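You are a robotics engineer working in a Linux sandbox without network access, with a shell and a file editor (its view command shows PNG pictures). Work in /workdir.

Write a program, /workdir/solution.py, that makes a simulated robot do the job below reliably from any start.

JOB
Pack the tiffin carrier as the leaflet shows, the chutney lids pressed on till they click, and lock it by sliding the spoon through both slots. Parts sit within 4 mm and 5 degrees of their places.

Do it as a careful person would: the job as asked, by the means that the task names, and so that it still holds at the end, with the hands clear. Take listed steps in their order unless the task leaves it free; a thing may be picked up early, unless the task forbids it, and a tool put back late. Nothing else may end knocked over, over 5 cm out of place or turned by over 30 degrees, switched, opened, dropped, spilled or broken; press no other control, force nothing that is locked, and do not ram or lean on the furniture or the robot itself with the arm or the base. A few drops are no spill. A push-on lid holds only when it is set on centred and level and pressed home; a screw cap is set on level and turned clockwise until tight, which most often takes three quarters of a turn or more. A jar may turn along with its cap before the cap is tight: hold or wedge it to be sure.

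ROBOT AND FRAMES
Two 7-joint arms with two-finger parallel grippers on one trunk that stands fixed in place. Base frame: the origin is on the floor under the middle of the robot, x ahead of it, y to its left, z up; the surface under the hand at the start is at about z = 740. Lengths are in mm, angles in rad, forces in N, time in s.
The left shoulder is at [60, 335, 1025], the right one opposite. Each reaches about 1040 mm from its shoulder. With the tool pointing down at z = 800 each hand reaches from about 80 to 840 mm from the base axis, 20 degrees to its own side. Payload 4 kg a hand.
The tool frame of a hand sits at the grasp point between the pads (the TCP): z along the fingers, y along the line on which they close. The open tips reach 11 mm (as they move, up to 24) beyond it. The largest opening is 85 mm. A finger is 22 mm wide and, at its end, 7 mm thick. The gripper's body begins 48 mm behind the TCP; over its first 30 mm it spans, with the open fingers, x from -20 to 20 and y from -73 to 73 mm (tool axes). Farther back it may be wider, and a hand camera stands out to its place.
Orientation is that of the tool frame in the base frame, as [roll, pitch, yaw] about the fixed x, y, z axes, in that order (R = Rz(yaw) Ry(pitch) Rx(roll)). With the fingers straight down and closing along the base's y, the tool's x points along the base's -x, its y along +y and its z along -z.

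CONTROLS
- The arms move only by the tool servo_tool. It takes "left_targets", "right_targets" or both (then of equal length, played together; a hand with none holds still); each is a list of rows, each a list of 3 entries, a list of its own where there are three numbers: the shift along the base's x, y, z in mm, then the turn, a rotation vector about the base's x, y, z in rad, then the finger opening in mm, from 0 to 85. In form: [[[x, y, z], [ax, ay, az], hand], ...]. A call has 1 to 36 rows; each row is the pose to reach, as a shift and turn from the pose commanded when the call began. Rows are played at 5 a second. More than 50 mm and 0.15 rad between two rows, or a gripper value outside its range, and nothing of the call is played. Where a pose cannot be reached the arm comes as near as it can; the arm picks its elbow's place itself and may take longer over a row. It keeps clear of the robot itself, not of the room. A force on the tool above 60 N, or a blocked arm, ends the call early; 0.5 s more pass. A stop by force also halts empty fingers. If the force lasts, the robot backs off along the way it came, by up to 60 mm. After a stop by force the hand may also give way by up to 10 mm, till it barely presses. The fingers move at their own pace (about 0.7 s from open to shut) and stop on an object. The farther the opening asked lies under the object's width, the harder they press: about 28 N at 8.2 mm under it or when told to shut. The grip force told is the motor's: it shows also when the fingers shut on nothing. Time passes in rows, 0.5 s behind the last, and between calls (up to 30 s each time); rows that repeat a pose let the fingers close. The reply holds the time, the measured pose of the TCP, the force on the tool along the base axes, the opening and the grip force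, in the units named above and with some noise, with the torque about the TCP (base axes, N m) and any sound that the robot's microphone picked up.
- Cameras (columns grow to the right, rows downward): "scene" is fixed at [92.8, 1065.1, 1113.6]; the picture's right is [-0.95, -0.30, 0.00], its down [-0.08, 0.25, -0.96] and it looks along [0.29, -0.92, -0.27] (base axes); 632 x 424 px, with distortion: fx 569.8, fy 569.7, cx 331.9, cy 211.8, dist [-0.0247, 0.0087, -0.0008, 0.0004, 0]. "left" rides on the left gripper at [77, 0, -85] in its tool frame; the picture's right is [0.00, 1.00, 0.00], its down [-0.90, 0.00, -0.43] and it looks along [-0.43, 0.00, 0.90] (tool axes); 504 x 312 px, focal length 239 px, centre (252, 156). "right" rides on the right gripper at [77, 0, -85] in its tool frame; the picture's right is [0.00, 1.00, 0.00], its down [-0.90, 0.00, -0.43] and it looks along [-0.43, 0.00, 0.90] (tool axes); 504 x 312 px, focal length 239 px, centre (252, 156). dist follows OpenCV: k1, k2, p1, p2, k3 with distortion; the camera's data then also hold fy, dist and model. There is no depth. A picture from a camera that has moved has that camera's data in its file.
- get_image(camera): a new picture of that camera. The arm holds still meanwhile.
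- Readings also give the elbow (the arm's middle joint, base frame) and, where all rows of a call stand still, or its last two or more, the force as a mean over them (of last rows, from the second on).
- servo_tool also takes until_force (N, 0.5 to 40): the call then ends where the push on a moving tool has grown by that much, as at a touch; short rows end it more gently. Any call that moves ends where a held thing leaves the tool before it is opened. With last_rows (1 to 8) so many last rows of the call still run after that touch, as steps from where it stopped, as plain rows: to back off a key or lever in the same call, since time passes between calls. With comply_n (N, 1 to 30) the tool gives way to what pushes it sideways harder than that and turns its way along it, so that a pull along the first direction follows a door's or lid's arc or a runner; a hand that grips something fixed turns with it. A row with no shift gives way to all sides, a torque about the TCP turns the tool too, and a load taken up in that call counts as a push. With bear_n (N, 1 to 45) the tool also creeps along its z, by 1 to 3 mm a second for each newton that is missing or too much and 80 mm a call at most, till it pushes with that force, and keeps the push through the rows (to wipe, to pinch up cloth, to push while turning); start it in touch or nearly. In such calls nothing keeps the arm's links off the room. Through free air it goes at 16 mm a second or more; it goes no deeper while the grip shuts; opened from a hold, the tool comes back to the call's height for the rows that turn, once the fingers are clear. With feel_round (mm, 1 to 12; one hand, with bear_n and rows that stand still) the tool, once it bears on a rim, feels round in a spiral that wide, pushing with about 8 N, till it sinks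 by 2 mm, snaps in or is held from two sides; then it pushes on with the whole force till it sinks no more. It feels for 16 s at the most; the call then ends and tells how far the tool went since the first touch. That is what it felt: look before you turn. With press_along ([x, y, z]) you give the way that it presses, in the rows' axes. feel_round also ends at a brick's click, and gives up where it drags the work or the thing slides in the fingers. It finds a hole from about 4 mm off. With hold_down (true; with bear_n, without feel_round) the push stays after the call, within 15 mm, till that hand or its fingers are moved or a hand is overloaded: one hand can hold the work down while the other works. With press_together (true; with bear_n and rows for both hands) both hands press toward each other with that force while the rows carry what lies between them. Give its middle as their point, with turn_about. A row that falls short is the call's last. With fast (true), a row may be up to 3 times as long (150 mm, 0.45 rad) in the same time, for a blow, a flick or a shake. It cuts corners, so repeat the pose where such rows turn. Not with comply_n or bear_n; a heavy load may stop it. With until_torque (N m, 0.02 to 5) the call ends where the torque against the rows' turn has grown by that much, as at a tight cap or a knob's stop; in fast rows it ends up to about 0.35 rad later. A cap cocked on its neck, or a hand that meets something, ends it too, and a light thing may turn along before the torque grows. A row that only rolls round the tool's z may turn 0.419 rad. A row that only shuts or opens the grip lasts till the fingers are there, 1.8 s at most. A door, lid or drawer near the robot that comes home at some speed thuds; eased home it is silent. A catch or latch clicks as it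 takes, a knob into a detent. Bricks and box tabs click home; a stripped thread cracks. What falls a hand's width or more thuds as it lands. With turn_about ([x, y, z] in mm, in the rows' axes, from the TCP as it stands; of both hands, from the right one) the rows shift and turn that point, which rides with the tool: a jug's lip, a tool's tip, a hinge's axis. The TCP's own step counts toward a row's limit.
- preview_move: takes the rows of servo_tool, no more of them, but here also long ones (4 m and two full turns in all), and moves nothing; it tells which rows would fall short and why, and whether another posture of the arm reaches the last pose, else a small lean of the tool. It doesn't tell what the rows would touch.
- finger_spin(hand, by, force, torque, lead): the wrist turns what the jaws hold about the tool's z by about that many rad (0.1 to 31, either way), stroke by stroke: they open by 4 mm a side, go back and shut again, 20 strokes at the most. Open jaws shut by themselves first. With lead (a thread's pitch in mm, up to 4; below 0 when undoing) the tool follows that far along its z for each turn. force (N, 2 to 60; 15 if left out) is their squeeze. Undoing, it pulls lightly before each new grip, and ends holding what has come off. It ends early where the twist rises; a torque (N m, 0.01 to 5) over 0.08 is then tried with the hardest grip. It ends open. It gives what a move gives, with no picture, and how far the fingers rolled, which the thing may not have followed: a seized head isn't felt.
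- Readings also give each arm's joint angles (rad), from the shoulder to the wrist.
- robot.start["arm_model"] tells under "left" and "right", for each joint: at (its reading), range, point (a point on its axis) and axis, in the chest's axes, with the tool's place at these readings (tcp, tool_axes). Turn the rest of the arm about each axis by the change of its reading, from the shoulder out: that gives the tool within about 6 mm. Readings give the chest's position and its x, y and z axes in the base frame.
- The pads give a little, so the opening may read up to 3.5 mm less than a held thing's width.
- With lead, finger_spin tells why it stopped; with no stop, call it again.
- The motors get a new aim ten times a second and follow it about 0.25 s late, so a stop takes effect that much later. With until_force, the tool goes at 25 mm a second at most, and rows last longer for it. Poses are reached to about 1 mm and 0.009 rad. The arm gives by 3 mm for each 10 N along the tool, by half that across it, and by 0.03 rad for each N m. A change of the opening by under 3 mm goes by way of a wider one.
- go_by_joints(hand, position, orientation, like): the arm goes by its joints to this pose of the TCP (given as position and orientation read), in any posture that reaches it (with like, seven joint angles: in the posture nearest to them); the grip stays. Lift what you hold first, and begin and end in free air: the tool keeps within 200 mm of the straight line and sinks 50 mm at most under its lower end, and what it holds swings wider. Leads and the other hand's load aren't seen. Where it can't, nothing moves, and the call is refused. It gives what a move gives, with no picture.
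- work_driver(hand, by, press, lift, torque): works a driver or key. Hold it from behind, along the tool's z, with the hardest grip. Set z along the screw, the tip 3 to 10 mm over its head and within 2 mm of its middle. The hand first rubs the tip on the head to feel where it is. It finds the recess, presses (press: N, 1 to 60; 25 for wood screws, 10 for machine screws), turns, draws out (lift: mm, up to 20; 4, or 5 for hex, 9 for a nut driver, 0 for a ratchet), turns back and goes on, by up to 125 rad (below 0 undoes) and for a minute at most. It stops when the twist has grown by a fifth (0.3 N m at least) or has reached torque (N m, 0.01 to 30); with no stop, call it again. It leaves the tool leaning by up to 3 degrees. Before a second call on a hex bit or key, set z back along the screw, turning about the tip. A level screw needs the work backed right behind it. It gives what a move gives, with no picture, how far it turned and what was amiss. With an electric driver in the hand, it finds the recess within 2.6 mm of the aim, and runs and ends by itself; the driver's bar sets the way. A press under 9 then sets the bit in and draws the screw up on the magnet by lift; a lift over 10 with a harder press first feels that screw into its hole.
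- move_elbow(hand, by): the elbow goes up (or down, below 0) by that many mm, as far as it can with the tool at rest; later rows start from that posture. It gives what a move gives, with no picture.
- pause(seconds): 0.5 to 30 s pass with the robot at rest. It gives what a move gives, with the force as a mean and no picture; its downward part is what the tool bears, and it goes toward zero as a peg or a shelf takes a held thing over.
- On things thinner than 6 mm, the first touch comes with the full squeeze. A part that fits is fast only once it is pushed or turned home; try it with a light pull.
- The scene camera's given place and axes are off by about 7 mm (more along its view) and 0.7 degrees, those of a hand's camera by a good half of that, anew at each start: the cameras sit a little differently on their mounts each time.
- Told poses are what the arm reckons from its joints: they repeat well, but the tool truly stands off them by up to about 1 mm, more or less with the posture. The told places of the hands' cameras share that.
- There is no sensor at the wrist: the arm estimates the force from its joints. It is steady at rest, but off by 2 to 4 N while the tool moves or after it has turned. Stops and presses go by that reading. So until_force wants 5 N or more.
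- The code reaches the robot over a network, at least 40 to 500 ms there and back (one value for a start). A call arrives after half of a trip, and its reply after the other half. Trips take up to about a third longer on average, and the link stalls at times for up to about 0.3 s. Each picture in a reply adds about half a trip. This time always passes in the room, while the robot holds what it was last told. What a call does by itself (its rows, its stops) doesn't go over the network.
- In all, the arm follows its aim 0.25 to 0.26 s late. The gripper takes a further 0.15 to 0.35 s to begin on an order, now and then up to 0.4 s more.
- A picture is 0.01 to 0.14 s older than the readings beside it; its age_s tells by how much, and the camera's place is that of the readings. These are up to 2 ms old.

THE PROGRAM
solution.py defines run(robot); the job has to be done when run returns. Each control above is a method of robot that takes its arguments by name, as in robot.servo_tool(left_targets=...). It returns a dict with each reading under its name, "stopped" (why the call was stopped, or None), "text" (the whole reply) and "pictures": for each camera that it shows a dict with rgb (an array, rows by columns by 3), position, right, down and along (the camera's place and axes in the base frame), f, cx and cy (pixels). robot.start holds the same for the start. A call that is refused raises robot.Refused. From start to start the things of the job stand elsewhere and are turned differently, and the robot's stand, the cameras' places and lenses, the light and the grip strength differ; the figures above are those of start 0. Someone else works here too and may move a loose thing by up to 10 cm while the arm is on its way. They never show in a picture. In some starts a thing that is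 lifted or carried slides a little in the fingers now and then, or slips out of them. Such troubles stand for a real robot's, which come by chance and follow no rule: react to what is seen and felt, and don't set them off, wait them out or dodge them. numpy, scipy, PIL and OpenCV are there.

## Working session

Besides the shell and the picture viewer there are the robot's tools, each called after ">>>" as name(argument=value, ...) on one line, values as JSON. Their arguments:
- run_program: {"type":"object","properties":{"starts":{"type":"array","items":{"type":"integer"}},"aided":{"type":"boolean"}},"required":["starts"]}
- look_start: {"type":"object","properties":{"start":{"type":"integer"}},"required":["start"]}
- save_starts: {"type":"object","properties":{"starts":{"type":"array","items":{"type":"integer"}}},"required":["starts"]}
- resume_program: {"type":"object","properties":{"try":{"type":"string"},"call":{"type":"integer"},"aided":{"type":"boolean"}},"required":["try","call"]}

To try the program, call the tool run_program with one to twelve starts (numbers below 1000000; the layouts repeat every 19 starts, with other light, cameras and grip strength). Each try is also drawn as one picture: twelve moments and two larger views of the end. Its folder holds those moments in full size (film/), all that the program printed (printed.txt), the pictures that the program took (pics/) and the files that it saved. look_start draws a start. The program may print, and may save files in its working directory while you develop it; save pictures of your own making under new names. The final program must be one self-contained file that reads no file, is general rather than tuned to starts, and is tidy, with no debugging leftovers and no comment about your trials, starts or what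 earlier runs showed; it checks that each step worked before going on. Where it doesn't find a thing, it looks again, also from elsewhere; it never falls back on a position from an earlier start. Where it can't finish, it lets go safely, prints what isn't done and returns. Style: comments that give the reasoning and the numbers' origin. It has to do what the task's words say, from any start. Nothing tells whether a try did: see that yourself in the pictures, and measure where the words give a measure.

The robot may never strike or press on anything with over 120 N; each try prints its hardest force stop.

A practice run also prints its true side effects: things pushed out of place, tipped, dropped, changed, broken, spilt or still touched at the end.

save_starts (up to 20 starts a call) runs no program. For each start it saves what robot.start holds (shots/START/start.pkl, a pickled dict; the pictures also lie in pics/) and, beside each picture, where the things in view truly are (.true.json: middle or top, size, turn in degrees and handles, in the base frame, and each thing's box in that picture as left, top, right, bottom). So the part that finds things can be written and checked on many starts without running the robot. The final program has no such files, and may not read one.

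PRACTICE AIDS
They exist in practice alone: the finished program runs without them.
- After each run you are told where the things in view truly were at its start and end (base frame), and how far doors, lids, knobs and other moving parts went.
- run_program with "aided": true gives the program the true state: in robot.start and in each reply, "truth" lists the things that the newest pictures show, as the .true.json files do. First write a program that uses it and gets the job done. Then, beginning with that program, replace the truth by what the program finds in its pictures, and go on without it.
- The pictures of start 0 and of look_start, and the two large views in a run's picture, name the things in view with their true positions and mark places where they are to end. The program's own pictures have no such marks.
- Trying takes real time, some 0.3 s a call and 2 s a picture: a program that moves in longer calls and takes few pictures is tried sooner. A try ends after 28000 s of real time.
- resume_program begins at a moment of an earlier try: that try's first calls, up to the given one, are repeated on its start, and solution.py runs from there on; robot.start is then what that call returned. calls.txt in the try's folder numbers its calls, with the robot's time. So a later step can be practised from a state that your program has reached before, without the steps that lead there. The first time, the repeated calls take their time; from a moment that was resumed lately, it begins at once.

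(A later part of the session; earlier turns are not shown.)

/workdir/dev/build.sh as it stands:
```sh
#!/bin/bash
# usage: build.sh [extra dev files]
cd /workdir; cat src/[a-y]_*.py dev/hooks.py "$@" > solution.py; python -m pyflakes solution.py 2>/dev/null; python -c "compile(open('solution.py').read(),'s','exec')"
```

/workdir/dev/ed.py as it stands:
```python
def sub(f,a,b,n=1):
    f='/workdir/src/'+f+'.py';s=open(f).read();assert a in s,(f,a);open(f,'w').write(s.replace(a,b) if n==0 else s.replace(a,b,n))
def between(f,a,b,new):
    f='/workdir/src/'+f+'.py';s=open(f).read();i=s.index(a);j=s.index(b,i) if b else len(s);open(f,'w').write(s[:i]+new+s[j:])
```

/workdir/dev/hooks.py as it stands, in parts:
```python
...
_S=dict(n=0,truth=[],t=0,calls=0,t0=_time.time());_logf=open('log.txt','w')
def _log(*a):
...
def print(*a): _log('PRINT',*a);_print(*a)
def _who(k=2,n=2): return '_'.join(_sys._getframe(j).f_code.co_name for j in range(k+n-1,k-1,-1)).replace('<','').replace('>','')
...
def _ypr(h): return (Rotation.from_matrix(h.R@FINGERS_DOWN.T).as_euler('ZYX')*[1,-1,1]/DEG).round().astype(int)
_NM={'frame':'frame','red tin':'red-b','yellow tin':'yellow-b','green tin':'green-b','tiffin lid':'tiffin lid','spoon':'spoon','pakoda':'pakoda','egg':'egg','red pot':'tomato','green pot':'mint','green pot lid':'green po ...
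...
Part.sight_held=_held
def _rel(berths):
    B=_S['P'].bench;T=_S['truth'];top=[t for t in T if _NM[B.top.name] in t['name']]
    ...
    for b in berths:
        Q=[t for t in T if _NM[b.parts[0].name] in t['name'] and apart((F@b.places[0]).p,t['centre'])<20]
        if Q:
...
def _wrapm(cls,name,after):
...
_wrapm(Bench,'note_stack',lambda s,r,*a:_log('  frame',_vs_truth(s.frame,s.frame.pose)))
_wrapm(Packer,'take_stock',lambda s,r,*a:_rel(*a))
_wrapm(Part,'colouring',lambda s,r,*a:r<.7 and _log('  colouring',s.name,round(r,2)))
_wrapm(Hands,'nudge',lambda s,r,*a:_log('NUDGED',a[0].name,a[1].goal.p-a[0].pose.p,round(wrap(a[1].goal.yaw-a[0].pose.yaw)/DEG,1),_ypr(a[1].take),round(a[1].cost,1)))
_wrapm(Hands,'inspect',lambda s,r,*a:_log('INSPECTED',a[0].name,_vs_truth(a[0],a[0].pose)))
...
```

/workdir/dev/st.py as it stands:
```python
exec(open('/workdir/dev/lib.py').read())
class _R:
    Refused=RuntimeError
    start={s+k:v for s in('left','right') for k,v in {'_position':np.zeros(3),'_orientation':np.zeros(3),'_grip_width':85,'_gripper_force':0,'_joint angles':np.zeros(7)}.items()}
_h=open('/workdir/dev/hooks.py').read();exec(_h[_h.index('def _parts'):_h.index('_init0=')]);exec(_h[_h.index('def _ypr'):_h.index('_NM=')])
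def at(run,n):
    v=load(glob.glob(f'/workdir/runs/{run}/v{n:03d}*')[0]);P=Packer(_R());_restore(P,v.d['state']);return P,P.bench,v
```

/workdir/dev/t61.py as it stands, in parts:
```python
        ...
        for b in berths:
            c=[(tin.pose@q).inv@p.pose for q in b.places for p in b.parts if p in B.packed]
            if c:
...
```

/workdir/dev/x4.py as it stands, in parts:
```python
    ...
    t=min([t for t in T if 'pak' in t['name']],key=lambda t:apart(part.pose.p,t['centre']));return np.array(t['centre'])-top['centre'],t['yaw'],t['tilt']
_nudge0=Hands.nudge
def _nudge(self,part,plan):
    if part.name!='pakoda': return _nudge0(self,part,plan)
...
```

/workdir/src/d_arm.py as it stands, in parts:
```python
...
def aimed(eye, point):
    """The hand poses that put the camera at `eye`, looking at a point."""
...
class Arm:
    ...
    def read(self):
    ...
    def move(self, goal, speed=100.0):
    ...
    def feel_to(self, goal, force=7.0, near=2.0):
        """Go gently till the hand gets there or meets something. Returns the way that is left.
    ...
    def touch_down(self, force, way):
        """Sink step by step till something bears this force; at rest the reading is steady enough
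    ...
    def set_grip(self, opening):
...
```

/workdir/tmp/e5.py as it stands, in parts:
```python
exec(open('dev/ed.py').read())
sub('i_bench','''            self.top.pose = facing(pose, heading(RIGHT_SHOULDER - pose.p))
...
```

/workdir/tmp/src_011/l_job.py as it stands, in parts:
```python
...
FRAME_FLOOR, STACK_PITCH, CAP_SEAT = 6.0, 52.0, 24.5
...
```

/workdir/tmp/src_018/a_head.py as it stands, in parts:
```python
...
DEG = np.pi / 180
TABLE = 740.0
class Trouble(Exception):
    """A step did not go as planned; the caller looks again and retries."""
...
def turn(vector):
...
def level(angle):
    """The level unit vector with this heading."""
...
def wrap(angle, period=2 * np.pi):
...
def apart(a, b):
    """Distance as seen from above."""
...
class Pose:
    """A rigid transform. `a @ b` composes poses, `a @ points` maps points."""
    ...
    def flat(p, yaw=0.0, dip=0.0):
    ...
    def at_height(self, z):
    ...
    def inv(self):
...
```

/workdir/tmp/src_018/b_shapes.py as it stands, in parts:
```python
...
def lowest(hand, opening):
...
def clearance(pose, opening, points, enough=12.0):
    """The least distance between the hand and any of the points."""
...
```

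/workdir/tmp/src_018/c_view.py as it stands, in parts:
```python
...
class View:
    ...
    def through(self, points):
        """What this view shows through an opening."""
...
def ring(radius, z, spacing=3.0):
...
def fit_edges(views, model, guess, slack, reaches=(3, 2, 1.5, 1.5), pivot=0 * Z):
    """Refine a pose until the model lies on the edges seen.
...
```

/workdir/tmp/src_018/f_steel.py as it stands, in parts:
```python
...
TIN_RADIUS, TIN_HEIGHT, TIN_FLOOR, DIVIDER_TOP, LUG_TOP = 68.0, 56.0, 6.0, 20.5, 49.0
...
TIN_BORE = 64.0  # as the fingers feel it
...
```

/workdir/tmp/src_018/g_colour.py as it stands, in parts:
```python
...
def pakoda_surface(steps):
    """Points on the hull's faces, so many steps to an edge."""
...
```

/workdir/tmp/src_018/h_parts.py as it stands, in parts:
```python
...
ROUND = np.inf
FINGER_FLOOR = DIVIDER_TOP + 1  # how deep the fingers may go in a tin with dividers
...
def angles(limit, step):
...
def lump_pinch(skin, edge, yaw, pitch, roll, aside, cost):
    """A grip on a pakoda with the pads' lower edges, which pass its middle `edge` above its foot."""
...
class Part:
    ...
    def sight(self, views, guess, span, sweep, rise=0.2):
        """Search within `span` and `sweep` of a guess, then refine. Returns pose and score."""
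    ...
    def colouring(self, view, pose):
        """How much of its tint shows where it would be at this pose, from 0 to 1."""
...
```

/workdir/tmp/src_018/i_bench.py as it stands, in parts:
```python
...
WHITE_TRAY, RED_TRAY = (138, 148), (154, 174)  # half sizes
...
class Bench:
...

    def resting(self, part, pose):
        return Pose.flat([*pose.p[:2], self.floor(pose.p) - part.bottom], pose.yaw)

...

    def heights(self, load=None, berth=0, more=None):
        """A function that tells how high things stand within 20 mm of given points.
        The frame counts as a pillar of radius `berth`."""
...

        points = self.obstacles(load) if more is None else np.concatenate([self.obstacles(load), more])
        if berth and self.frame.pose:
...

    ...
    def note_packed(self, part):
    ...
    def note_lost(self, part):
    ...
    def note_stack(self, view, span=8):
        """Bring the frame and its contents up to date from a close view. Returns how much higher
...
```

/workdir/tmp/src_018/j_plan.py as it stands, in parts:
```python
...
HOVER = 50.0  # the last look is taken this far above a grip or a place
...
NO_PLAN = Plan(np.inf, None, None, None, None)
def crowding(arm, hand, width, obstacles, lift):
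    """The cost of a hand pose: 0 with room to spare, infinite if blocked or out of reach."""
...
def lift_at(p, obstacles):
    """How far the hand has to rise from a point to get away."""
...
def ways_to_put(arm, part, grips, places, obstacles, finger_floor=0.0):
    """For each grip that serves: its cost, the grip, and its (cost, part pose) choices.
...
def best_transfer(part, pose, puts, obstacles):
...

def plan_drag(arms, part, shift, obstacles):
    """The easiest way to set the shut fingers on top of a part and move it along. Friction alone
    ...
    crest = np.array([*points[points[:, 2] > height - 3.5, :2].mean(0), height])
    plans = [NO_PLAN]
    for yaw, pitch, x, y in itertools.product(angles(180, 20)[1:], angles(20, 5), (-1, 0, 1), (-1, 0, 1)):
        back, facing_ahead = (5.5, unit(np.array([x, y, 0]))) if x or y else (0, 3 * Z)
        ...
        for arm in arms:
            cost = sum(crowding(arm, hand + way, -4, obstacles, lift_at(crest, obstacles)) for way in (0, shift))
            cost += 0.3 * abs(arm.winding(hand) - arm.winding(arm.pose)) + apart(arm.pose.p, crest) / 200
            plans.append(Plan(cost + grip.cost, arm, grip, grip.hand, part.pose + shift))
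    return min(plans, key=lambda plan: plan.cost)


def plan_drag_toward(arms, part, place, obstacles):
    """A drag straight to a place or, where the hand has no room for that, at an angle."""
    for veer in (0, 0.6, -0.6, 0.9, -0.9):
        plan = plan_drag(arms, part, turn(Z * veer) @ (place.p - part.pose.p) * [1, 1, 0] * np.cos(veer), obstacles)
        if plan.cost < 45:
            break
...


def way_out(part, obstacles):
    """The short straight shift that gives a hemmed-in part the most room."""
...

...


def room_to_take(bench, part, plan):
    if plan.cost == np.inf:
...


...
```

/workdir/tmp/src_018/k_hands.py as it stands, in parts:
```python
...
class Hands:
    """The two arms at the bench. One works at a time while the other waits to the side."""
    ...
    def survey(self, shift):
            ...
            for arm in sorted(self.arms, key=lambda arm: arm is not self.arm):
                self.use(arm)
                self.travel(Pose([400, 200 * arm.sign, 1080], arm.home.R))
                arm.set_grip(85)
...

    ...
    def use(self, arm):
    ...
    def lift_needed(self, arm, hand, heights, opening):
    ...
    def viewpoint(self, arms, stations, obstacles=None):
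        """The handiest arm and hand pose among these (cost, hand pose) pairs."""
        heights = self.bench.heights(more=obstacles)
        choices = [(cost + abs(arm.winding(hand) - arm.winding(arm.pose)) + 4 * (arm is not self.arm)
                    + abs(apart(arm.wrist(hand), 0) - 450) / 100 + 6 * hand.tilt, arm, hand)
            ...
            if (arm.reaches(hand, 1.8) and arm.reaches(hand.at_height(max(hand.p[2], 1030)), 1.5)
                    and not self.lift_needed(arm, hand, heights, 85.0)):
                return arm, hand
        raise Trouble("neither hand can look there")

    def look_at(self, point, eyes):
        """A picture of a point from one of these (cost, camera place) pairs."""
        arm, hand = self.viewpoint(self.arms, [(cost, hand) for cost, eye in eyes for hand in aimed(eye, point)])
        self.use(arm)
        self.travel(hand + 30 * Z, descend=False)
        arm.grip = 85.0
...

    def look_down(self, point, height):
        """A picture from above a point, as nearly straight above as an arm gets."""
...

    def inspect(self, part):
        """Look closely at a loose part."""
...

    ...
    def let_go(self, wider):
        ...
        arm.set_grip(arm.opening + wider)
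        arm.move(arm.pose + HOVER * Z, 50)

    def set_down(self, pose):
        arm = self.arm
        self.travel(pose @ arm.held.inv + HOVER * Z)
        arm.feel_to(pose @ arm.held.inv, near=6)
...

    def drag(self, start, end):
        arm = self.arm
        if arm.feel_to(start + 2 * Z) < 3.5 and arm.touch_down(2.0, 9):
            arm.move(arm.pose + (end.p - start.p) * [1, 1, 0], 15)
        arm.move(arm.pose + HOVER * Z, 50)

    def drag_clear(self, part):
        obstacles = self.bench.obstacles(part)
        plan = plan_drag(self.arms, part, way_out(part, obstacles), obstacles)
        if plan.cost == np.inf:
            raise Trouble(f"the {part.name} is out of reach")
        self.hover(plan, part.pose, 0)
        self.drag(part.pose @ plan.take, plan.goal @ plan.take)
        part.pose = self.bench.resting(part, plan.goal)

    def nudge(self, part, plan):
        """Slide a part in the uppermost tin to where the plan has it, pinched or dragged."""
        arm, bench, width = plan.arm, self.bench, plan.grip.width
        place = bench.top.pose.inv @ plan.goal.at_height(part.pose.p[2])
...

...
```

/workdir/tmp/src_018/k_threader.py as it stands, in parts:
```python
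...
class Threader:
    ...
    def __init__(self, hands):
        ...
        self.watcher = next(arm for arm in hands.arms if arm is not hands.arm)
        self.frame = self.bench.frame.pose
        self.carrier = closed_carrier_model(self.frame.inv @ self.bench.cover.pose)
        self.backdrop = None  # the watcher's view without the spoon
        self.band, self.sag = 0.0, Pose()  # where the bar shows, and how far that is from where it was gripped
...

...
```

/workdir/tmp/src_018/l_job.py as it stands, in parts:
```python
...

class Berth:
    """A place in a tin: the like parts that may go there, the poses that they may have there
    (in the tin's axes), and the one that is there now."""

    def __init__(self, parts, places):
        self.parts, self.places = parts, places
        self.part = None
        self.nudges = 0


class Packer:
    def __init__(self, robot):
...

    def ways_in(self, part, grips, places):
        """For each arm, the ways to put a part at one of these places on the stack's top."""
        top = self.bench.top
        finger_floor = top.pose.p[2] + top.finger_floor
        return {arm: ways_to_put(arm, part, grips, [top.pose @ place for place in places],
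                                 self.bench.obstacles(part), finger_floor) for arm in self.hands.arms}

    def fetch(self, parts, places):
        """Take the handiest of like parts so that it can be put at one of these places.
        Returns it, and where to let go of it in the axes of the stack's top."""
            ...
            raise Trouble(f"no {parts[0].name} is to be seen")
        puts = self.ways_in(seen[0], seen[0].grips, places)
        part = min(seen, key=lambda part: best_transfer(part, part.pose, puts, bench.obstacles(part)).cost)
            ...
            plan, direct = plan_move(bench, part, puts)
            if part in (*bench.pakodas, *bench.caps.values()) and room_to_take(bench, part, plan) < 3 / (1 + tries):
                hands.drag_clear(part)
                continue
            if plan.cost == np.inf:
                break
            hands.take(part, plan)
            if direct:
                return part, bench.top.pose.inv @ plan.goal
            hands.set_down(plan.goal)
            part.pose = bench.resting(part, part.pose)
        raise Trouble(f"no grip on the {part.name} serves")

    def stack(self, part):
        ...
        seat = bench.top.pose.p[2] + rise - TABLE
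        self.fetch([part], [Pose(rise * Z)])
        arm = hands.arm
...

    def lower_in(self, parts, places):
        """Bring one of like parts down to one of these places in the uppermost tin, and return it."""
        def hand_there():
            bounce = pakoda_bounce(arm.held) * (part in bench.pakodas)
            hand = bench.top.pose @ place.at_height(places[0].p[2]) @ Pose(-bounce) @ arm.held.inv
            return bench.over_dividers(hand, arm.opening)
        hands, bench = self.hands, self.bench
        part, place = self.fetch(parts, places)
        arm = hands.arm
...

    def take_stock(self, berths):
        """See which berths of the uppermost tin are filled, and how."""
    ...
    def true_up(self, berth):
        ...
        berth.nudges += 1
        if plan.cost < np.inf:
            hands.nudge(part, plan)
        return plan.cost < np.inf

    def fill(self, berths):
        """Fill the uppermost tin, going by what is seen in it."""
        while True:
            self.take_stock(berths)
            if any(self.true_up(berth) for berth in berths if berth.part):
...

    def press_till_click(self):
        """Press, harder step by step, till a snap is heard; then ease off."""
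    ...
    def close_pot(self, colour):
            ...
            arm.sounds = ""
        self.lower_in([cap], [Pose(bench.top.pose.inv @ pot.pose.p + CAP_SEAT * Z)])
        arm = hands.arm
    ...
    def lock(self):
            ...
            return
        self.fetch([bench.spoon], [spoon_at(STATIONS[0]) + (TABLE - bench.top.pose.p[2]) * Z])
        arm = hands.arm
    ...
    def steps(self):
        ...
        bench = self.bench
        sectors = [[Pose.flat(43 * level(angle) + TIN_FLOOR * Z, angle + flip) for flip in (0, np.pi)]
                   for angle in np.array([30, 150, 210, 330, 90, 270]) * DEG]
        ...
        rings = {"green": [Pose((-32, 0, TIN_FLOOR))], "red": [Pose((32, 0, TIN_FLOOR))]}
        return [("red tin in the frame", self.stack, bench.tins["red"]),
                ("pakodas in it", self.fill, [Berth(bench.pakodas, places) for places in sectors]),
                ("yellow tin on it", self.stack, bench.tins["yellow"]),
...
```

View /workdir/tmp/a.png

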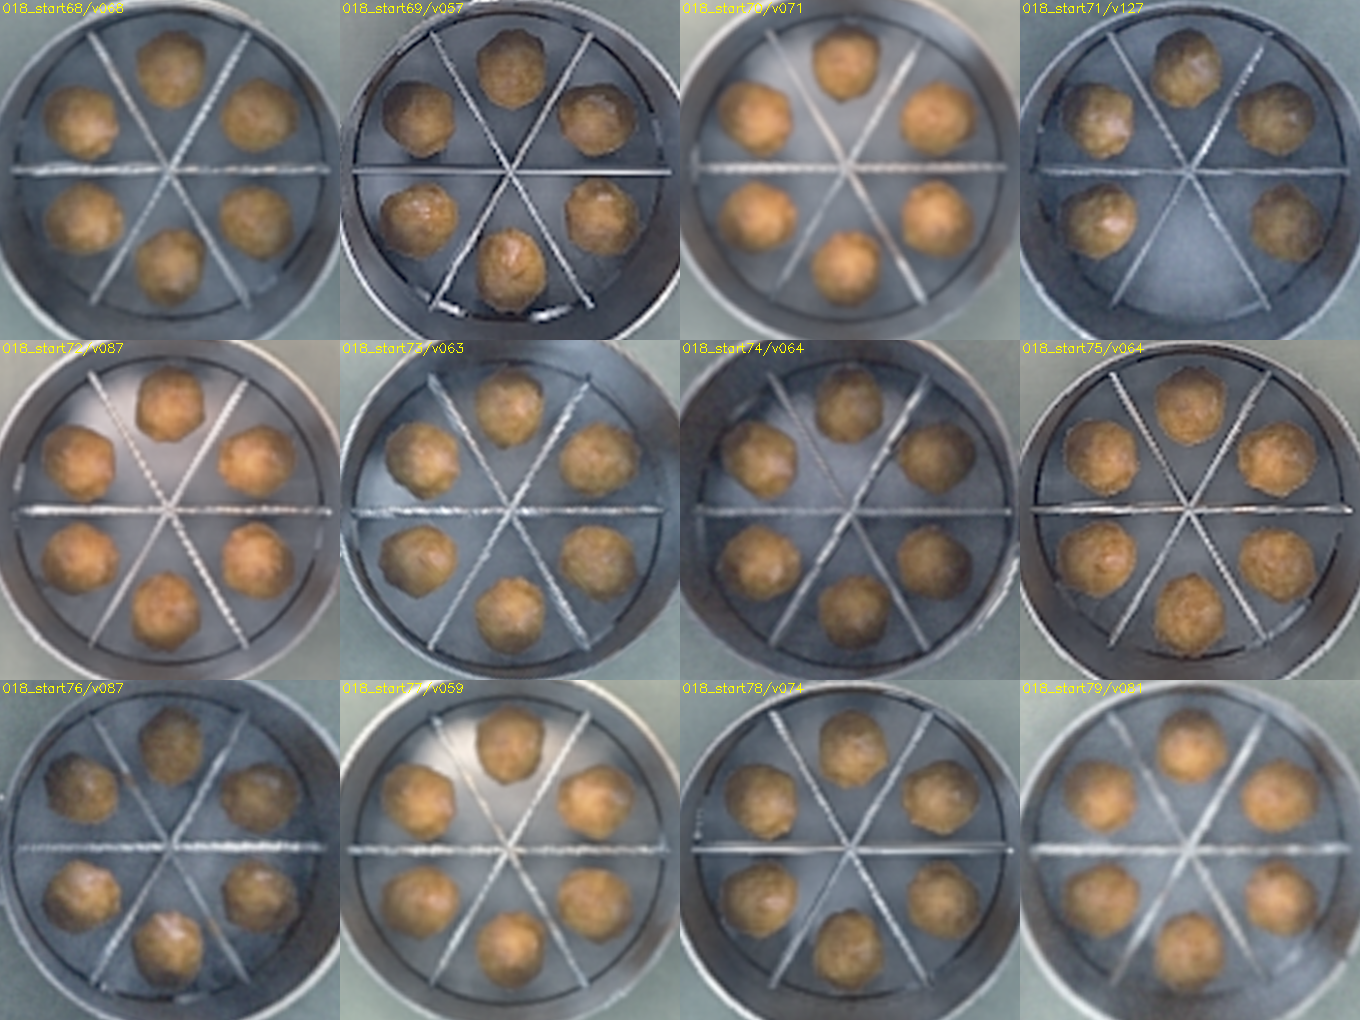

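```bash
cd /workdir && python - <<'E'
exec(open('dev/ed.py').read())
# --- table edge
sub('i_bench','''    def resting(self, part, pose):''','''    def on_brink(self, p):
        """How far a point lies into the last 30 mm before the table's near or right edge.
        These run at least 188 and 305 mm from the white tray's middle."""
        return max(0, *(30 - (self.trays[WHITE_TRAY].inv @ p)[:2] - (188, 305)))

    def resting(self, part, pose):''')
between('j_plan','def way_out(','def room_to_take','''def way_out(bench, part):
    """The short straight shift that gives a hemmed-in part the most room, never toward the table's
    edge. It is zero if no shift is worth its length."""
    def worth(shift):
        gaps = [apart(obstacles, p + share * shift).min() - part.radius for share in np.linspace(0, 1, 9)]
        return gaps[-1] - apart(shift, 0) / 5 - 10 * max(0, min(gaps[0], 2) - min(gaps))

    p, obstacles = part.pose.p, bench.obstacles(part)
    shifts = [way * level(angle) for way in (0, 8, 14, 20, 28) for angle in angles(180, 15)]
    return max((shift for shift in shifts if bench.on_brink(p + shift) <= bench.on_brink(p)), key=worth)


''')
between('k_hands','    def drag(self','    def nudge(','''    def drag(self, start, end):
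        """With more than 2 N the part tends to stick to the floor and not to the fingers."""
        arm = self.arm
        if arm.feel_to(start + 2 * Z) < 3.5 and arm.touch_down(2.0, 9):
            arm.move(end.at_height(start.p[2]) @ start.inv @ arm.pose, 15)
        arm.move(arm.pose + HOVER * Z, 50)

    def drag_clear(self, part):
        """Drag a part to where there is more room round it. Returns whether there was such a way."""
        shift = way_out(self.bench, part)
        plan = plan_drag(self.arms, part, shift, 0.0, self.bench.obstacles(part)) if shift.any() else NO_PLAN
        if plan.cost < np.inf:
            self.hover(plan, part.pose, 0)
            self.drag(part.pose @ plan.take, plan.goal @ plan.take)
            part.pose = self.bench.resting(part, plan.goal)
        return plan.cost < np.inf

''')
sub('k_hands','''        if plan.cost == np.inf:
            self.drag_clear(pakoda)
            return
        pakoda.pose = None
        self.take(lump, plan)
        self.set_down(plan.goal)
        pakoda.pose = self.bench.resting(pakoda, lump.pose)
''','''        if plan.cost < np.inf:
            pakoda.pose = None
            self.take(lump, plan)
            self.set_down(plan.goal)
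            pakoda.pose = self.bench.resting(pakoda, lump.pose)
        elif not self.drag_clear(pakoda):
            raise Trouble("a toppled pakoda is out of reach")
''')
sub('l_job','''            if part in (*bench.pakodas, *bench.caps.values()) and room_to_take(bench, part, plan) < 3 / (1 + tries):
                hands.drag_clear(part)
                continue
''','''            hemmed_in = room_to_take(bench, part, plan) < 3 / (1 + tries)
            if hemmed_in and part in (*bench.pakodas, *bench.caps.values()) and hands.drag_clear(part):
                continue
''')
# --- twist
sub('j_plan','def plan_drag(arms, part, shift, obstacles):','def plan_drag(arms, part, shift, twist, obstacles):')
sub('j_plan','''    plans = [NO_PLAN]
''','''    goal, plans = Pose(part.pose.p + shift, turn(Z * twist) @ part.pose.R), [NO_PLAN]
    lift = lift_at(crest, obstacles)
''')
sub('j_plan','''sum(crowding(arm, hand + way, -4, obstacles, lift_at(crest, obstacles)) for way in (0, shift))''','''sum(crowding(arm, pose, -4, obstacles, lift) for pose in (hand, goal @ grip.hand))''')
sub('j_plan','grip, grip.hand, part.pose + shift))','grip, grip.hand, goal))')
sub('j_plan','''        plan = plan_drag(arms, part, turn(Z * veer) @ (place.p - part.pose.p) * [1, 1, 0] * np.cos(veer), obstacles)
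''','''        shift = turn(Z * veer) @ (place.p - part.pose.p) * [1, 1, 0] * np.cos(veer)
        plan = plan_drag(arms, part, shift, np.clip(wrap(place.yaw - part.pose.yaw), -0.7, 0.7), obstacles)
''')
# --- close looks
sub('k_hands','''    def inspect(self, part):''','''    def look_into(self, tin, x, side):
        """A steep picture from close above a tin in the frame, the hand to one side of the uprights."""
        eyes = [(lift / 8, tin.pose @ (x, -10 * side, TIN_HEIGHT + 135 + lift)) for lift in (0, 20, 50, 100, 170)]
        return self.look_at(tin.pose @ (x, 25 * side, 0), eyes)

    def inspect(self, part):''')
between('l_job','class Berth:','class Packer','''class Berth:
    """A place in a tin (in the tin's axes), the like parts that may go there, and the one that is there now."""

    def __init__(self, parts, place):
        self.parts, self.place = parts, place
        self.part = None
        self.misses = []  # how far off it showed since it was last touched: x, y and yaw
        self.nudges = 0


''')
sub('l_job','''    def ways_in(self, part, grips, places):
        """For each arm, the ways to put a part at one of these places on the stack's top."""''','''    def ways_in(self, part, grips, place):
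        """For each arm, the ways to put a part at this place on the stack's top."""''')
sub('l_job','''        return {arm: ways_to_put(arm, part, grips, [top.pose @ place for place in places],
                                 self.bench.obstacles(part), finger_floor) for arm in self.hands.arms}''','''        return {arm: ways_to_put(arm, part, grips, [top.pose @ place], self.bench.obstacles(part), finger_floor)
                for arm in self.hands.arms}''')
sub('l_job','def fetch(self, parts, places):','def fetch(self, parts, place):')
sub('l_job','it can be put at one of these places.','it can be put at this place.')
sub('l_job','seen[0].grips, places)','seen[0].grips, place)')
sub('l_job','self.fetch([part], [Pose(rise * Z)])','self.fetch([part], Pose(rise * Z))')
sub('l_job','''    def lower_in(self, parts, places):
        """Bring one of like parts down to one of these places in''','''    def lower_in(self, parts, seat):
        """Bring one of like parts down to this place in''')
sub('l_job','place.at_height(places[0].p[2])','place.at_height(seat.p[2])')
sub('l_job','self.fetch(parts, places)','self.fetch(parts, seat)')
sub('l_job','[Pose(bench.top.pose.inv @ pot.pose.p + CAP_SEAT * Z)])','Pose(bench.top.pose.inv @ pot.pose.p + CAP_SEAT * Z))')
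sub('l_job','[spoon_at(STATIONS[0]) + (TABLE - bench.top.pose.p[2]) * Z])','spoon_at(STATIONS[0]) + (TABLE - bench.top.pose.p[2]) * Z)')
between('l_job','    def take_stock(','    def press_till_click','''    def take_stock(self, berths, view):
        """See which berths of the uppermost tin are filled, and how."""
        bench = self.bench
        view = view.through(bench.top.pose @ ring(TIN_BORE, TIN_HEIGHT)[:, 0])
        for berth in berths:
            # A part that is missing on the table may have slipped into its berth.
            part = berth.part or next((part for part in berth.parts if not part.pose), None)
            if not part:
                continue
            place = bench.top.pose @ berth.place
            guess, sweep = (Pose.flat(place.p, part.pose.yaw), 0.0) if berth.part else (place, np.pi)
            pose, score = part.sight([view], guess, 14, sweep)
            if score > 0.25 and part.colouring(view, pose) > 0.15:
                if not berth.part:
                    bench.note_packed(part)
                berth.part, part.pose = part, Pose(pose.p, pose.R if sweep else guess.R)
            elif berth.part:
                bench.note_lost(part)
                berth.part = None
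                raise Trouble(f"a {part.name} is not in its place")

    def measure(self, berths):
        """See how the parts sit in a full tin. One close look errs by about 1 mm and 2 degrees,
        so four are averaged. A part's shaded side shows little colour, so the plain edges count."""
        bench = self.bench
        for x, side in ((-15, 1), (15, 1), (15, -1), (-15, -1)):
            view = self.hands.look_into(bench.top, x, side)
            bench.note_stack(view)
            self.take_stock(berths, view)
            for berth in berths:
                part, place = berth.part, bench.top.pose @ berth.place
                miss = place.inv @ fit_edges([view], part.model, part.pose, [2, 2, 3, 1e-3, 1e-3, 0.3], (1.5, 1.5, 1, 1))
                berth.misses.append([*miss.p[:2], miss.yaw])
                *shift, yaw = np.median(berth.misses, axis=0)
                part.pose = place @ Pose.flat([*shift, 0], yaw)

    def true_up(self, berth):
        """Nudge a part that sits off its place, three times at most. Returns whether it did."""
        hands, bench, part = self.hands, self.bench, berth.part
        place = bench.top.pose @ berth.place
        miss = place.inv @ part.pose
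        askew = part.turns != ROUND and abs(miss.yaw) > 3 * DEG
        if berth.nudges == 3 or apart(miss.p, 0) < TRUE_ENOUGH and not askew:
            return False
        if part in bench.pakodas:
            plan = plan_drag_toward(hands.arms, part, place, bench.obstacles(part))
        else:
            plan = best_transfer(part, part.pose, self.ways_in(part, part.nudges, berth.place), bench.obstacles(part))
        berth.nudges += 1
        if plan.cost < np.inf:
            berth.misses.clear()
            hands.nudge(part, plan)
        return plan.cost < np.inf

    def fill(self, berths):
        """Fill the uppermost tin, going by what is seen in it, and then set right what is off."""
        self.take_stock(berths, self.look_at_stack())
        for berth in berths:
            if not berth.part:
                berth.part, berth.misses, berth.nudges = self.lower_in(berth.parts, berth.place), [], 0
                self.bench.note_packed(berth.part)
                self.hands.let_go(7)
                self.take_stock(berths, self.look_at_stack())
        self.measure(berths)
        while [berth for berth in berths if self.true_up(berth)]:
            self.measure(berths)

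''')
between('l_job','        sectors = [[','        return [("red tin','''        sectors = [Pose.flat(43 * level(angle) + TIN_FLOOR * Z, angle)
                   for angle in np.array([30, 150, 210, 330, 90, 270]) * DEG]
        nests = [Pose.flat((x, 0, TIN_FLOOR - bench.eggs[0].bottom), np.pi / 2) for x in (-25, 25)]
        rings = {"green": Pose((-32, 0, TIN_FLOOR)), "red": Pose((32, 0, TIN_FLOOR))}
''')
sub('l_job','places) for places in','place) for place in',0)
sub('k_hands','''        else:
            arm.move(arm.pose + HOVER * Z, 50)

    def get_clear''','''        else:
            arm.move(arm.pose + HOVER * Z, 50)
        part.pose = bench.top.pose @ place

    def get_clear''')
h=open('dev/hooks.py').read()
h=h.replace("def _rel(berths):","def _rel(berths,*_):").replace("b.places[0]","b.place").replace("for q in b.places","for q in [b.place]")
h=h.replace("_wrapm(Part,'colouring'","_wrapm(Packer,'measure',lambda s,r,bs:(_log('MEASURED',*[np.median(b.misses,0)*[1,1,1/DEG] for b in bs]),_rel(bs)))\n_wrapm(Part,'colouring'")
h=h.replace("_wrapm(Hands,'nudge',lambda s,r,*a:_log('NUDGED',a[0].name,a[1].goal.p-a[0].pose.p,round(wrap(a[1].goal.yaw-a[0].pose.yaw)/DEG,1),_ypr(a[1].take),round(a[1].cost,1)))","_nudge0=Hands.nudge\nHands.nudge=lambda s,*a:(_log('NUDGED',a[0].name,a[1].goal.p-a[0].pose.p,round(wrap(a[1].goal.yaw-a[0].pose.yaw)/DEG,1),_ypr(a[1].take),round(a[1].cost,1)),_nudge0(s,*a))")
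h=h.replace("_wrapm(Packer,'take_stock',lambda s,r,*a:_rel(*a))","_wrapm(Packer,'take_stock',lambda s,r,*a:_who(3,1)!='measure' and _rel(*a))")
open('dev/hooks.py','w').write(h)
s=open('dev/t61.py').read().replace("b.places","[b.place]");open('dev/t61.py','w').write(s)
E
grep -n "places" src/l_job.py
cat > dev/e1.py <<'E'
_li=Hands.look_into
def li(s,tin,x,side):
    v=_li(s,tin,x,side);PL.append(f"<{s.arm.side[0]}{(tin.pose.inv@v.camera.p)[2]:.0f} c{clearance(s.arm.pose,85,s.bench.obstacles(None),40):.0f}>");return v
Hands.look_into=li
E
(EXTRA=dev/e1.py timeout 570 python dev/mock.py 0 1 2 3  > tmp/a.txt 2>&1 &  EXTRA=dev/e1.py timeout 570 python dev/mock.py 6 7 8 9 > tmp/b.txt 2>&1; wait); cat tmp/a.txt tmp/b.txt | grep -v "GAP 1"| cut -c1-520
```

```text
278:        """The leaflet's steps as (words, method, arguments), with its places in the tins' axes."""
0 sim 1624 pics 128 low 1229 q7 2.80 redL2 pakL25 pakR25 pakR25 pakL3* pakR25 pakR15 pakL27 pakL16 <l361 c36> <l361 c40> <l361 c40> <l361 c32> yelL0 eggR1* eggL6 eggR8 <r291 c39> <r291 c28> <r291 c40> <r291 c40> greL0 greL3 redL3 <l211 c31> <l211 c23> <l211 c23> <l211 c29> greR2 redL2 tifL0 spoR22 (73s)
1 sim 1509 pics 123 low 1210 q7 2.61 redL2 pakL25 pakR25 pakR25 pakL26 pakR18 pakL4* pakL14 <l361 c40> <l361 c40> <l361 c32> <l361 c40> yelL0 eggL7 eggR7 <r291 c30> <r291 c40> <r291 c40> <r291 c37> greL0 greR3 redL2 <l211 c23> <l211 c30> <l211 c31> <l211 c23> greR5 redR2 tifL0 spoR4 (59s)
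2 sim 1526 pics 126 low 1197 q7 2.75 redL2 pakL25 pakR25 pakL26 pakL1* pakL24 pakL14 pakL14 <l361 c40> <l361 c40> <l361 c40> <l361 c40> yelL0 eggL7 eggR0* eggL7 <l291 c37> <l291 c33> <l291 c40> <l291 c37> greL0 greL3 redL3 <l211 c23> <l211 c30> <l211 c30> <l211 c23> greL2 redL2 tifL0 spoR5 (55s)
3 sim 1609 pics 130 low 1199 q7 2.70 redL2 pakL24 pakR25 pakL27 pakL0* pakL24 pakR4* pakL14 pakL5* pakL14 <l361 c40> <l361 c40> <l361 c33> <l361 c40> yelL0 eggL10 eggR0* eggL7 <l291 c40> <l291 c40> <l291 c36> <l291 c40> greL0 greL2 redL2 <l211 c23> <l211 c31> <l211 c30> <l211 c23> greL4 redL2 tifL0 spoR6 (63s)
6 sim 1476 pics 125 low 1202 q7 2.69 redL2 pakL25 pakR24 pakL25 pakL26 pakL14 pakL27 pakL15 <l361 c40> <l361 c34> <l361 c33> <l361 c40> yelL0 eggL11 eggL12 <l291 c40> <l291 c40> <l291 c30> <l291 c36> greL0 greL3 redR7 <r211 c29> <r211 c23> <r211 c23> <r211 c29> greR2* greL2 redR4 tifL0 spoR6 (52s)
7 sim 1523 pics 125 low 1217 q7 2.75 redL2 pakL24 pakR24 pakR25 pakL30 pakR1* pakL14 pakL3* pakL14 <l361 c40> <l361 c40> <l361 c33> <l361 c40> yelL0 eggL8 eggL12 <l291 c40> <l291 c38> <l291 c37> <l291 c40> greL0 greL3 redL3 <l211 c30> <l211 c23> <l211 c23> <l211 c30> greL4 redL2 tifL0 spoR4 (51s)
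8 sim 1436 pics 121 low 1217 q7 2.57 redL2 pakL24 pakL24 pakR25 pakL27 pakL14 pakL23 <l361 c39> <l361 c32> <l361 c40> <l361 c40> yelL0 eggR7 eggR7 <r291 c40> <r291 c37> <r291 c25> <r291 c39> greL0 greL2 redR2 <r211 c28> <r211 c23> <r211 c23> <r211 c30> greR2 redR2 tifL0 spoR7 (59s)
9 sim 1544 pics 125 low 1246 q7 2.78 redL2 pakL24 pakR25 pakL26 pakL28 pakR4* pakL14 pakL3* pakL14 <l361 c40> <l361 c40> <l361 c40> <l361 c40> yelL0 eggL12 eggL9 <l291 c40> <l291 c38> <l291 c40> <l291 c40> greL0 greR3 redR3 <r211 c29> <r211 c23> <r211 c23> <r211 c29> greL3 redL2 tifL0 spoR4 (62s)
  left low1404 q7 2.57 q4 1.78 q5 0.7 q6 1.52 err 15 [293.  76. 999.]>[387. 183. 999.] lower_in/travel
```

```bash
cd /workdir && grep -n "viewpoint" src/*.py && python - <<'E'
exec(open('dev/ed.py').read())
sub('k_hands','''        heights = self.bench.heights(more=obstacles)
''','''        frame = self.bench.frame
        heights, uprights = self.bench.heights(frame, more=obstacles), frame.pose @ frame.surface
''')
sub('k_hands','''                    and not self.lift_needed(arm, hand, heights, 85.0)):
''','''                    and not self.lift_needed(arm, hand, heights, 85.0)
                    and all(clearance(hand + lift * Z, 85, uprights, 20) > 14 for lift in range(0, 160, 15))):
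''')
sub('i_bench','def heights(self, load=None, berth=0, more=None):','def heights(self, without, berth=0, more=None):')
sub('i_bench','how high things stand within','how high all things but one stand within')
sub('i_bench','points = self.obstacles(load) if more is None else np.concatenate([self.obstacles(load), more])','points = self.obstacles(without) if more is None else np.concatenate([self.obstacles(without), more])')
E
grep -n "heights(" src/*.py; cat src/k_threader.py | sed -n 25,60p
(EXTRA=dev/e1.py timeout 570 python dev/mock.py 0 1 4 > tmp/a.txt 2>&1 &  EXTRA=dev/e1.py timeout 570 python dev/mock.py 5 10 9 > tmp/b.txt 2>&1; wait); cat tmp/a.txt tmp/b.txt | grep -v "GAP 1"| cut -c1-520
```

```text
src/k_hands.py:12:        """Find everything on the table, from viewpoints that are moved by `shift`."""
src/k_hands.py:89:    def viewpoint(self, arms, stations, obstacles=None):
src/k_hands.py:103:        arm, hand = self.viewpoint(self.arms, [(cost, hand) for cost, eye in eyes for hand in aimed(eye, point)])
src/k_threader.py:46:        hand = self.hands.viewpoint([self.watcher], stations, swept)[1]
src/i_bench.py:48:    def heights(self, without, berth=0, more=None):
src/k_hands.py:71:        return max(arm.cramp(hand), (heights(points) + 20 - points[:, 2]).max())
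src/k_hands.py:76:        heights = self.bench.heights(arm.load, berth=140)
src/k_hands.py:92:        heights, uprights = self.bench.heights(frame, more=obstacles), frame.pose @ frame.surface
        self.aim = Pose()  # a correction to the slots' axis, found by trying
        self.pushed = 0.0  # how far the carrier's top has moved along its x

    def hand_at(self, tip):
        return self.frame @ self.aim @ spoon_at(tip + self.pushed) @ self.arm.held.inv

    def post_watch(self):
        """Post the other hand beside the carrier. Its camera may look below the slots, which lets
        the hand hang more upright, as long as the spoon's way stays in the picture, off the fingers."""
        def shows_way(hand):
            x, y, z = ((hand @ MOUNT).inv @ self.frame @ [(-85, 0, SLOT_Z), (200, 0, SLOT_Z)]).T
            return (abs(x) < 0.92 * z).all() and (abs(y / z + 0.22) < 0.35).all()

        swept = np.concatenate([self.hand_at(tip) @ hand_points(40.0) for tip in STATIONS])
        point = self.frame @ (20, 0, SLOT_Z)
        eyes = [(abs(abs(bearing) - 105) / 8 + rise / 8 + way / 15,
                 point + way * level(self.frame.yaw + bearing * DEG) + rise * Z)
                for bearing in (*range(-145, -70, 10), *range(75, 150, 10))
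                for way in (190, 215, 240) for rise in (45, 80, 115)]
        stations = [(cost, hand) for cost, eye in eyes for below in (0, 70, 150)
                    for hand in aimed(eye, point - below * Z) if hand.tilt < 58 * DEG and shows_way(hand)]
        hand = self.hands.viewpoint([self.watcher], stations, swept)[1]
        self.watcher.set_grip(85)
        self.hands.travel(hand, arm=self.watcher)
        self.watcher.settle()
        view = self.backdrop = self.watcher.look()
        guess = search_edges([view], self.carrier, self.frame, 8, 1.0)[0]
        seen = fit_edges([view], self.carrier, guess, [3, 3, 3, 0.002, 0.002, 0.002])
        view.camera = self.frame @ seen.inv @ view.camera  # as the holding arm reckons

    def carrier_shift(self, view):
        """How far along its x the carrier's edges lie from where they do in the backdrop."""
        backdrop, shifts = self.backdrop, np.arange(-25, 8, 0.25)
        points = self.carrier(self.frame.inv @ backdrop.camera.p)[:, 0]
        was = sample(backdrop.edge_map(0.7), backdrop.project(self.frame @ points))
        now = sample(view.edge_map(0.7), backdrop.project(self.frame @ (points + shifts[:, None, None] * X)))
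0 sim 1666 pics 128 low 1231 q7 2.81 redL2 pakL25 pakR25 pakR25 pakL3* pakR25 pakR15 pakL27 pakL16 <l291 c19> <r211 c16> <r291 c15> <l211 c16> yelL0 eggR1* eggL6 eggR8 <r211 c14> <r211 c19> <r241 c17> <r241 c16> greL0 greL3 redL3 <l211 c22> <l211 c19> <l211 c23> <l211 c27> greR2 redL2 tifL0 spoR22 (74s)
1 sim 1544 pics 123 low 1210 q7 2.61 redL2 pakL25 pakR25 pakR25 pakL26 pakR18 pakL4* pakL14 <l291 c16> <l291 c15> <l291 c16> <l211 c18> yelL0 eggL7 eggR7 <r241 c18> <l241 c16> <l241 c17> <l211 c19> greL0 greR3 redL2 <l211 c23> <l211 c32> <l211 c31> <l211 c20> greR5 redR2 tifL0 spoR4 (67s)
4 sim 1644 pics 125 low 1201 q7 2.76 redL2 pakL24 pakR25 pakL30 pakL1* pakL24 pakR15 pakL4* pakR14 <r291 c15> <r291 c15> <r291 c16> <r211 c16> yelL0 eggR6 eggL8 <l241 c17> <l241 c15> <l241 c17> <l211 c16> greL0 greR2 redL3 <l211 c24> <l211 c16> <l211 c28> <l211 c23> greR2 redL2 tifL0 spoR4 (77s)
5 sim 1617 pics 130 low 1199 q7 2.94 redL2 pakL24 pakL24 pakL29 pakL0* pakL24 pakR1* pakL14 pakL5* pakL14 <l291 c15> <l291 c17> <l291 c16> <l211 c17> yelL0 eggR12 eggR1* eggL7 <l241 c17> <l241 c18> <l241 c22> <l211 c19> greL0 greL3 redL5 <l211 c23> <l211 c27> <l211 c18> <l211 c24> greL7 redL2 tifL0 spoR5 (61s)
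  right low1257 q7 2.93 q4 1.40 q5 1.1 q6 0.81 err 9 [662. -82. 900.]>[ 586. -150.  906.] lower_in/fetch/inspect/inspect_egg/look_at/travel
  right low1221 q7 2.94 q4 1.96 q5 0.8 q6 0.17 err 0 [ 586. -150.  906.]>[ 586. -150.  876.] lower_in/fetch/inspect/inspect_egg/look_at/move
  right low1221 q7 2.94 q4 1.97 q5 0.7 q6 0.10 err 0 [ 586. -150.  876.]>[ 586. -150.  876.] lower_in/fetch/inspect/inspect_egg/look_at/set_grip
  right low1229 q7 2.92 q4 1.22 q5 0.9 q6 0.89 err 0 [ 586. -150.  876.]>[678. -54. 835.] lower_in/fetch/take/hover/travel
10 sim 1569 pics 127 low 1201 q7 2.76 redL2 pakL24 pakR24 pakL27 pakL0* pakL25 pakL3* pakL14 pakR13* pakL14 <l291 c17> <l291 c15> <l211 c16> <l291 c19> yelL0 eggR12 eggL12 <l241 c18> <l241 c17> <l211 c19> <l241 c21> greL0 greL3 redL3 <l211 c19> <l211 c18> <l211 c29> <l211 c23> greL4 redL2 tifL0 spoR6 (70s)
9 sim 1582 pics 125 low 1246 q7 2.78 redL2 pakL24 pakR25 pakL26 pakL28 pakR4* pakL14 pakL3* pakL14 <l291 c16> <l291 c15> <l291 c16> <r211 c16> yelL0 eggL12 eggL9 <l241 c17> <l241 c16> <l241 c18> <l211 c19> greL0 greR3 redR3 <r211 c29> <r211 c23> <r211 c15> <r211 c24> greL3 redL2 tifL0 spoR4 (67s)
```

```bash
cd /workdir && python - <<'E'
exec(open('dev/ed.py').read())
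between('k_hands','    def look_at(self','        self.use(arm)\n        self.travel(hand + 30','''    def look_from(self, stations):
        arm, hand = self.viewpoint(self.arms, stations)
''')
sub('k_hands','''    def look_down(self''','''    def look_at(self, point, eyes):
        """A picture of a point from one of these (cost, camera place) pairs."""
        return self.look_from([(cost, hand) for cost, eye in eyes for hand in aimed(eye, point)])

    def look_down(self''')
between('k_hands','    def look_into(self','    def inspect(self','''    def look_into(self, tin, x, y):
        """A steep picture from close above a tin in the frame, the hand to one side of the uprights."""
        eyes = [(lift / 6, side, tin.pose @ (x, y * side, TIN_HEIGHT + 138 + lift))
                for lift in (0, 20, 50, 100, 170) for side in (-1, 1)]
        return self.look_from([(cost, hand) for cost, side, eye in eyes
                               for hand in aimed(eye, tin.pose @ (x, 35 * side, 0))])

''')
sub('l_job','''        for x, side in ((-15, 1), (15, 1), (15, -1), (-15, -1)):
            view = self.hands.look_into(bench.top, x, side)''','''        for x, y in ((-20, 8), (0, -3), (20, 8), (0, 22)):
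            view = self.hands.look_into(bench.top, x, y)''')
E
(EXTRA=dev/e1.py timeout 570 python dev/mock.py 0 1 4 2 > tmp/a.txt 2>&1 &  EXTRA=dev/e1.py timeout 570 python dev/mock.py 3 10 9 7 > tmp/b.txt 2>&1; wait); cat tmp/a.txt tmp/b.txt | grep -v "GAP 1"| cut -c1-420; cat dev/resume.py
```

```text
0 sim 1632 pics 128 low 1232 q7 2.82 redL2 pakL25 pakR25 pakR25 pakL3* pakR25 pakR15 pakL27 pakL16 <l214 c19> <l194 c17> <l214 c27> <l214 c15> yelL0 eggR1* eggL6 eggR8 <r214 c30> <r194 c17> <r214 c19> <r214 c31> greL0 greL3 redL3 <l214 c24> <l194 c22> <l214 c24> <l214 c29> greR2 redL2 tifL0 spoR22 (77s)
1 sim 1526 pics 123 low 1210 q7 2.64 redL2 pakL25 pakR25 pakR25 pakL26 pakR18 pakL4* pakL14 <l214 c31> <l194 c23> <l214 c24> <l214 c21> yelL0 eggL7 eggR7 <r214 c17> <r194 c23> <r214 c24> <r214 c22> greL0 greR3 redL2 <l214 c16> <l194 c21> <l214 c38> <l214 c16> greR5 redR2 tifL0 spoR4 (66s)
4 sim 1628 pics 125 low 1201 q7 2.76 redL2 pakL24 pakR25 pakL30 pakL1* pakL24 pakR15 pakL4* pakR14 <r214 c18> <r194 c23> <r214 c26> <r214 c25> yelL0 eggR6 eggL8 <l214 c20> <l194 c23> <l214 c26> <l214 c25> greL0 greR2 redL3 <l214 c30> <l194 c16> <l214 c18> <l214 c18> greR2 redL2 tifL0 spoR4 (76s)
2 sim 1560 pics 126 low 1197 q7 2.75 redL2 pakL25 pakR25 pakL26 pakL1* pakL24 pakL14 pakL14 <l214 c20> <l194 c23> <l214 c27> <r214 c26> yelL0 eggL7 eggR0* eggL7 <l214 c14> <l194 c23> <l214 c27> <l214 c38> greL0 greL3 redL3 <l214 c27> <l194 c17> <l214 c38> <l214 c25> greL2 redL2 tifL0 spoR5 (51s)
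3 sim 1635 pics 130 low 1201 q7 2.70 redL2 pakL24 pakR25 pakL27 pakL0* pakL24 pakR4* pakL14 pakL5* pakL14 <l214 c25> <l194 c15> <l214 c18> <l214 c30> yelL0 eggL10 eggR0* eggL7 <l214 c24> <l194 c23> <l214 c31> <l214 c36> greL0 greL2 redL2 <l214 c23> <l194 c23> <l194 c20> <l214 c17> greL4 redL2 tifL0 spoR6 (66s)
10 sim 1570 pics 127 low 1201 q7 2.76 redL2 pakL24 pakR24 pakL27 pakL0* pakL25 pakL3* pakL14 pakR13* pakL14 <l214 c27> <l194 c17> <l214 c19> <l214 c14> yelL0 eggR12 eggL12 <l214 c29> <l194 c17> <l214 c19> <l214 c16> greL0 greL3 redL3 <l214 c29> <l194 c22> <l194 c19> <l214 c21> greL4 redL2 tifL0 spoR6 (76s)
9 sim 1580 pics 125 low 1246 q7 2.79 redL2 pakL24 pakR25 pakL26 pakL28 pakR4* pakL14 pakL3* pakL14 <r214 c32> <r194 c22> <r214 c23> <r214 c20> yelL0 eggL12 eggL9 <l214 c32> <l194 c22> <l214 c23> <l214 c21> greL0 greR3 redR3 <r214 c24> <r194 c22> <r214 c15> <r214 c15> greL3 redL2 tifL0 spoR4 (69s)
7 sim 1535 pics 125 low 1217 q7 2.75 redL2 pakL24 pakR24 pakR25 pakL30 pakR1* pakL14 pakL3* pakL14 <l214 c27> <l194 c23> <l214 c28> <l214 c26> yelL0 eggL8 eggL12 <l214 c23> <l194 c23> <l214 c28> <l214 c38> greL0 greL3 redL3 <l214 c30> <l194 c17> <l214 c19> <l214 c33> greL4 redL2 tifL0 spoR4 (64s)
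# usage: resume.py view.pkl extra.py...   builds solution.py with that look's state embedded as _D
import sys,pickle,base64,zlib,subprocess
d=pickle.load(open(sys.argv[1],'rb'))['state']
open('/workdir/tmp/state.py','w').write("import base64 as _b64, zlib as _zl\n_D=_pk.loads(_zl.decompress(_b64.b64decode(%r)))\n_S['calls']=_D['calls']\n"%base64.b64encode(zlib.compress(pickle.dumps(d))))
subprocess.run(['/workdir/dev/build.sh','/workdir/tmp/state.py',*sys.argv[2:]])
print('call',d['calls'])
```

```bash
cd /workdir && cat > dev/x8.py <<'E'
def _tr(name,p):
    t=min([t for t in _S['truth'] if _NM[name] in t['name']],key=lambda t:apart(p,t['centre']));return np.array([*t['centre'],t['yaw'],t['tilt']])
def _quick(P,berths,rng):
    B=P.bench;v=P.hands.look_into(B.top,*((-20,8),(0,-3),(20,8),(0,22))[rng.integers(4)]);B.note_stack(v)
    for b in berths: b.part.pose=Pose.flat(b.part.pose.p,_tr('pakoda',b.part.pose.p)[3]*DEG)
    P.take_stock(berths,v)
    for b in berths: p=b.part;p.pose=fit_edges([v],p.model,p.pose,[2,2,.2,.001,.001,.001],(1.5,1.5))
def _trials(P,berths):
    H,B=P.hands,P.bench;rng=np.random.default_rng(int(_S['t']*10));skin=pakoda_surface(8)
    G={e:sorted([lump_pinch(skin,e,s+k,p,0,0,(k/.3)**2) for s in(0,np.pi) for k in angles(45,15) for p in angles(22.5,7.5)],key=lambda g:g.cost) for e in(19.5,17.5)}
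    _quick(P,berths,rng)
    while _S['t']<1450:
        b=berths[rng.integers(len(berths))];part=b.part;place=B.top.pose@b.place;kind=rng.choice(['E','V','W','P'])
        off=wrap(part.pose.yaw-place.yaw);tw=(-np.sign(off) if abs(off)>.1 else rng.choice([-1,1]))*(rng.uniform(4,10) if rng.random()<.7 else 25)*DEG
        goal=Pose.flat(place.p+2*level(rng.uniform(0,7)),part.pose.yaw+tw);t0=_tr('pakoda',part.pose.p);e0=B.top.pose.inv@part.pose
        if kind=='E': plan=plan_drag_toward(H.arms,part,goal,B.obstacles(part))
        else:
            B.top.finger_floor=0;plan=best_transfer(part,part.pose,P.ways_in(part,G[19.5 if kind=='V' else 17.5],B.top.pose.inv@goal),B.obstacles(part));B.top.finger_floor=FINGER_FLOOR
        if plan.cost==np.inf: _log('NOPLAN',kind,berths.index(b));continue
        sh=plan.goal.p-part.pose.p;dy=wrap(plan.goal.yaw-part.pose.yaw)/DEG
        if kind=='E': H.nudge(part,plan)
        else:
            q=B.top.pose.inv@plan.goal;w=plan.grip.width;B.note_stack(H.hover(plan,part.pose,w+4*(kind=='P')),4);s,e=part.pose@plan.take,B.top.pose@q@plan.take;a=H.arm
            if kind!='P': H.drag(s,e)
            else: a.feel_to(s);a.set_grip(w-3);a.move(e@s.inv@a.pose,15);H.let_go(5)
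        _quick(P,berths,rng);t1=_tr('pakoda',part.pose.p);e1=B.top.pose.inv@part.pose
        _log('TRIAL',kind,berths.index(b),_ypr(plan.take),round(plan.cost),plan.grip.width,'want',(sh@place.R)[:2],round(dy),'true',((t1-t0)[:3]@place.R)[:2],round(wrap(t1[3]-t0[3],360)),t1[4],'seen',((e1.p-e0.p)@b.place.R)[:2])
_steps0=Packer.steps
def _steps(self):
    S=_steps0(self);bs=[S[1][2][k] for k in(0,1,4)];return [S[0],('fill',self.fill,bs),('trials',_trials,self,bs)]
Packer.steps=_steps
Packer.true_up=lambda s,b:False
_clear0=Hands.get_clear
def _clear(self):
    if _S['t']>1500: raise RuntimeError('time')
    _clear0(self)
Hands.get_clear=_clear
E
python - <<'E'
exec(open('dev/st.py').read())
P,B,v=at('018_start77',59);skin=pakoda_surface(8)
for a in P.hands.arms: a.pose=a.home
G={e:sorted([lump_pinch(skin,e,s+k,p,0,0,(k/.3)**2) for s in(0,np.pi) for k in angles(45,15) for p in angles(22.5,7.5)],key=lambda g:g.cost) for e in(19.5,17.5)}
B.top.finger_floor=0
for part in B.pakodas[:4]:
    goal=Pose.flat(part.pose.p+2*X,part.pose.yaw+.15)
    for e in G:
        p=best_transfer(part,part.pose,P.ways_in(part,G[e],B.top.pose.inv@goal),B.obstacles(part));print(e,round(p.cost),p.grip.width,_ypr(p.take),round(lowest(p.take,p.grip.width),1),end=' | ')
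    p=plan_drag_toward(P.hands.arms,part,goal,B.obstacles(part));print(round(p.cost),_ypr(p.take))
E
dev/build.sh dev/x8.py
```

```text
19.5 6 16 [-15   8   0] 18.1 | 17.5 10 21 [165  -8   0] 16.1 | 3 [-136    0    0]
Traceback (most recent call last):
  File "<stdin>", line 9, in <module>
OverflowError: cannot convert float infinity to integer
```

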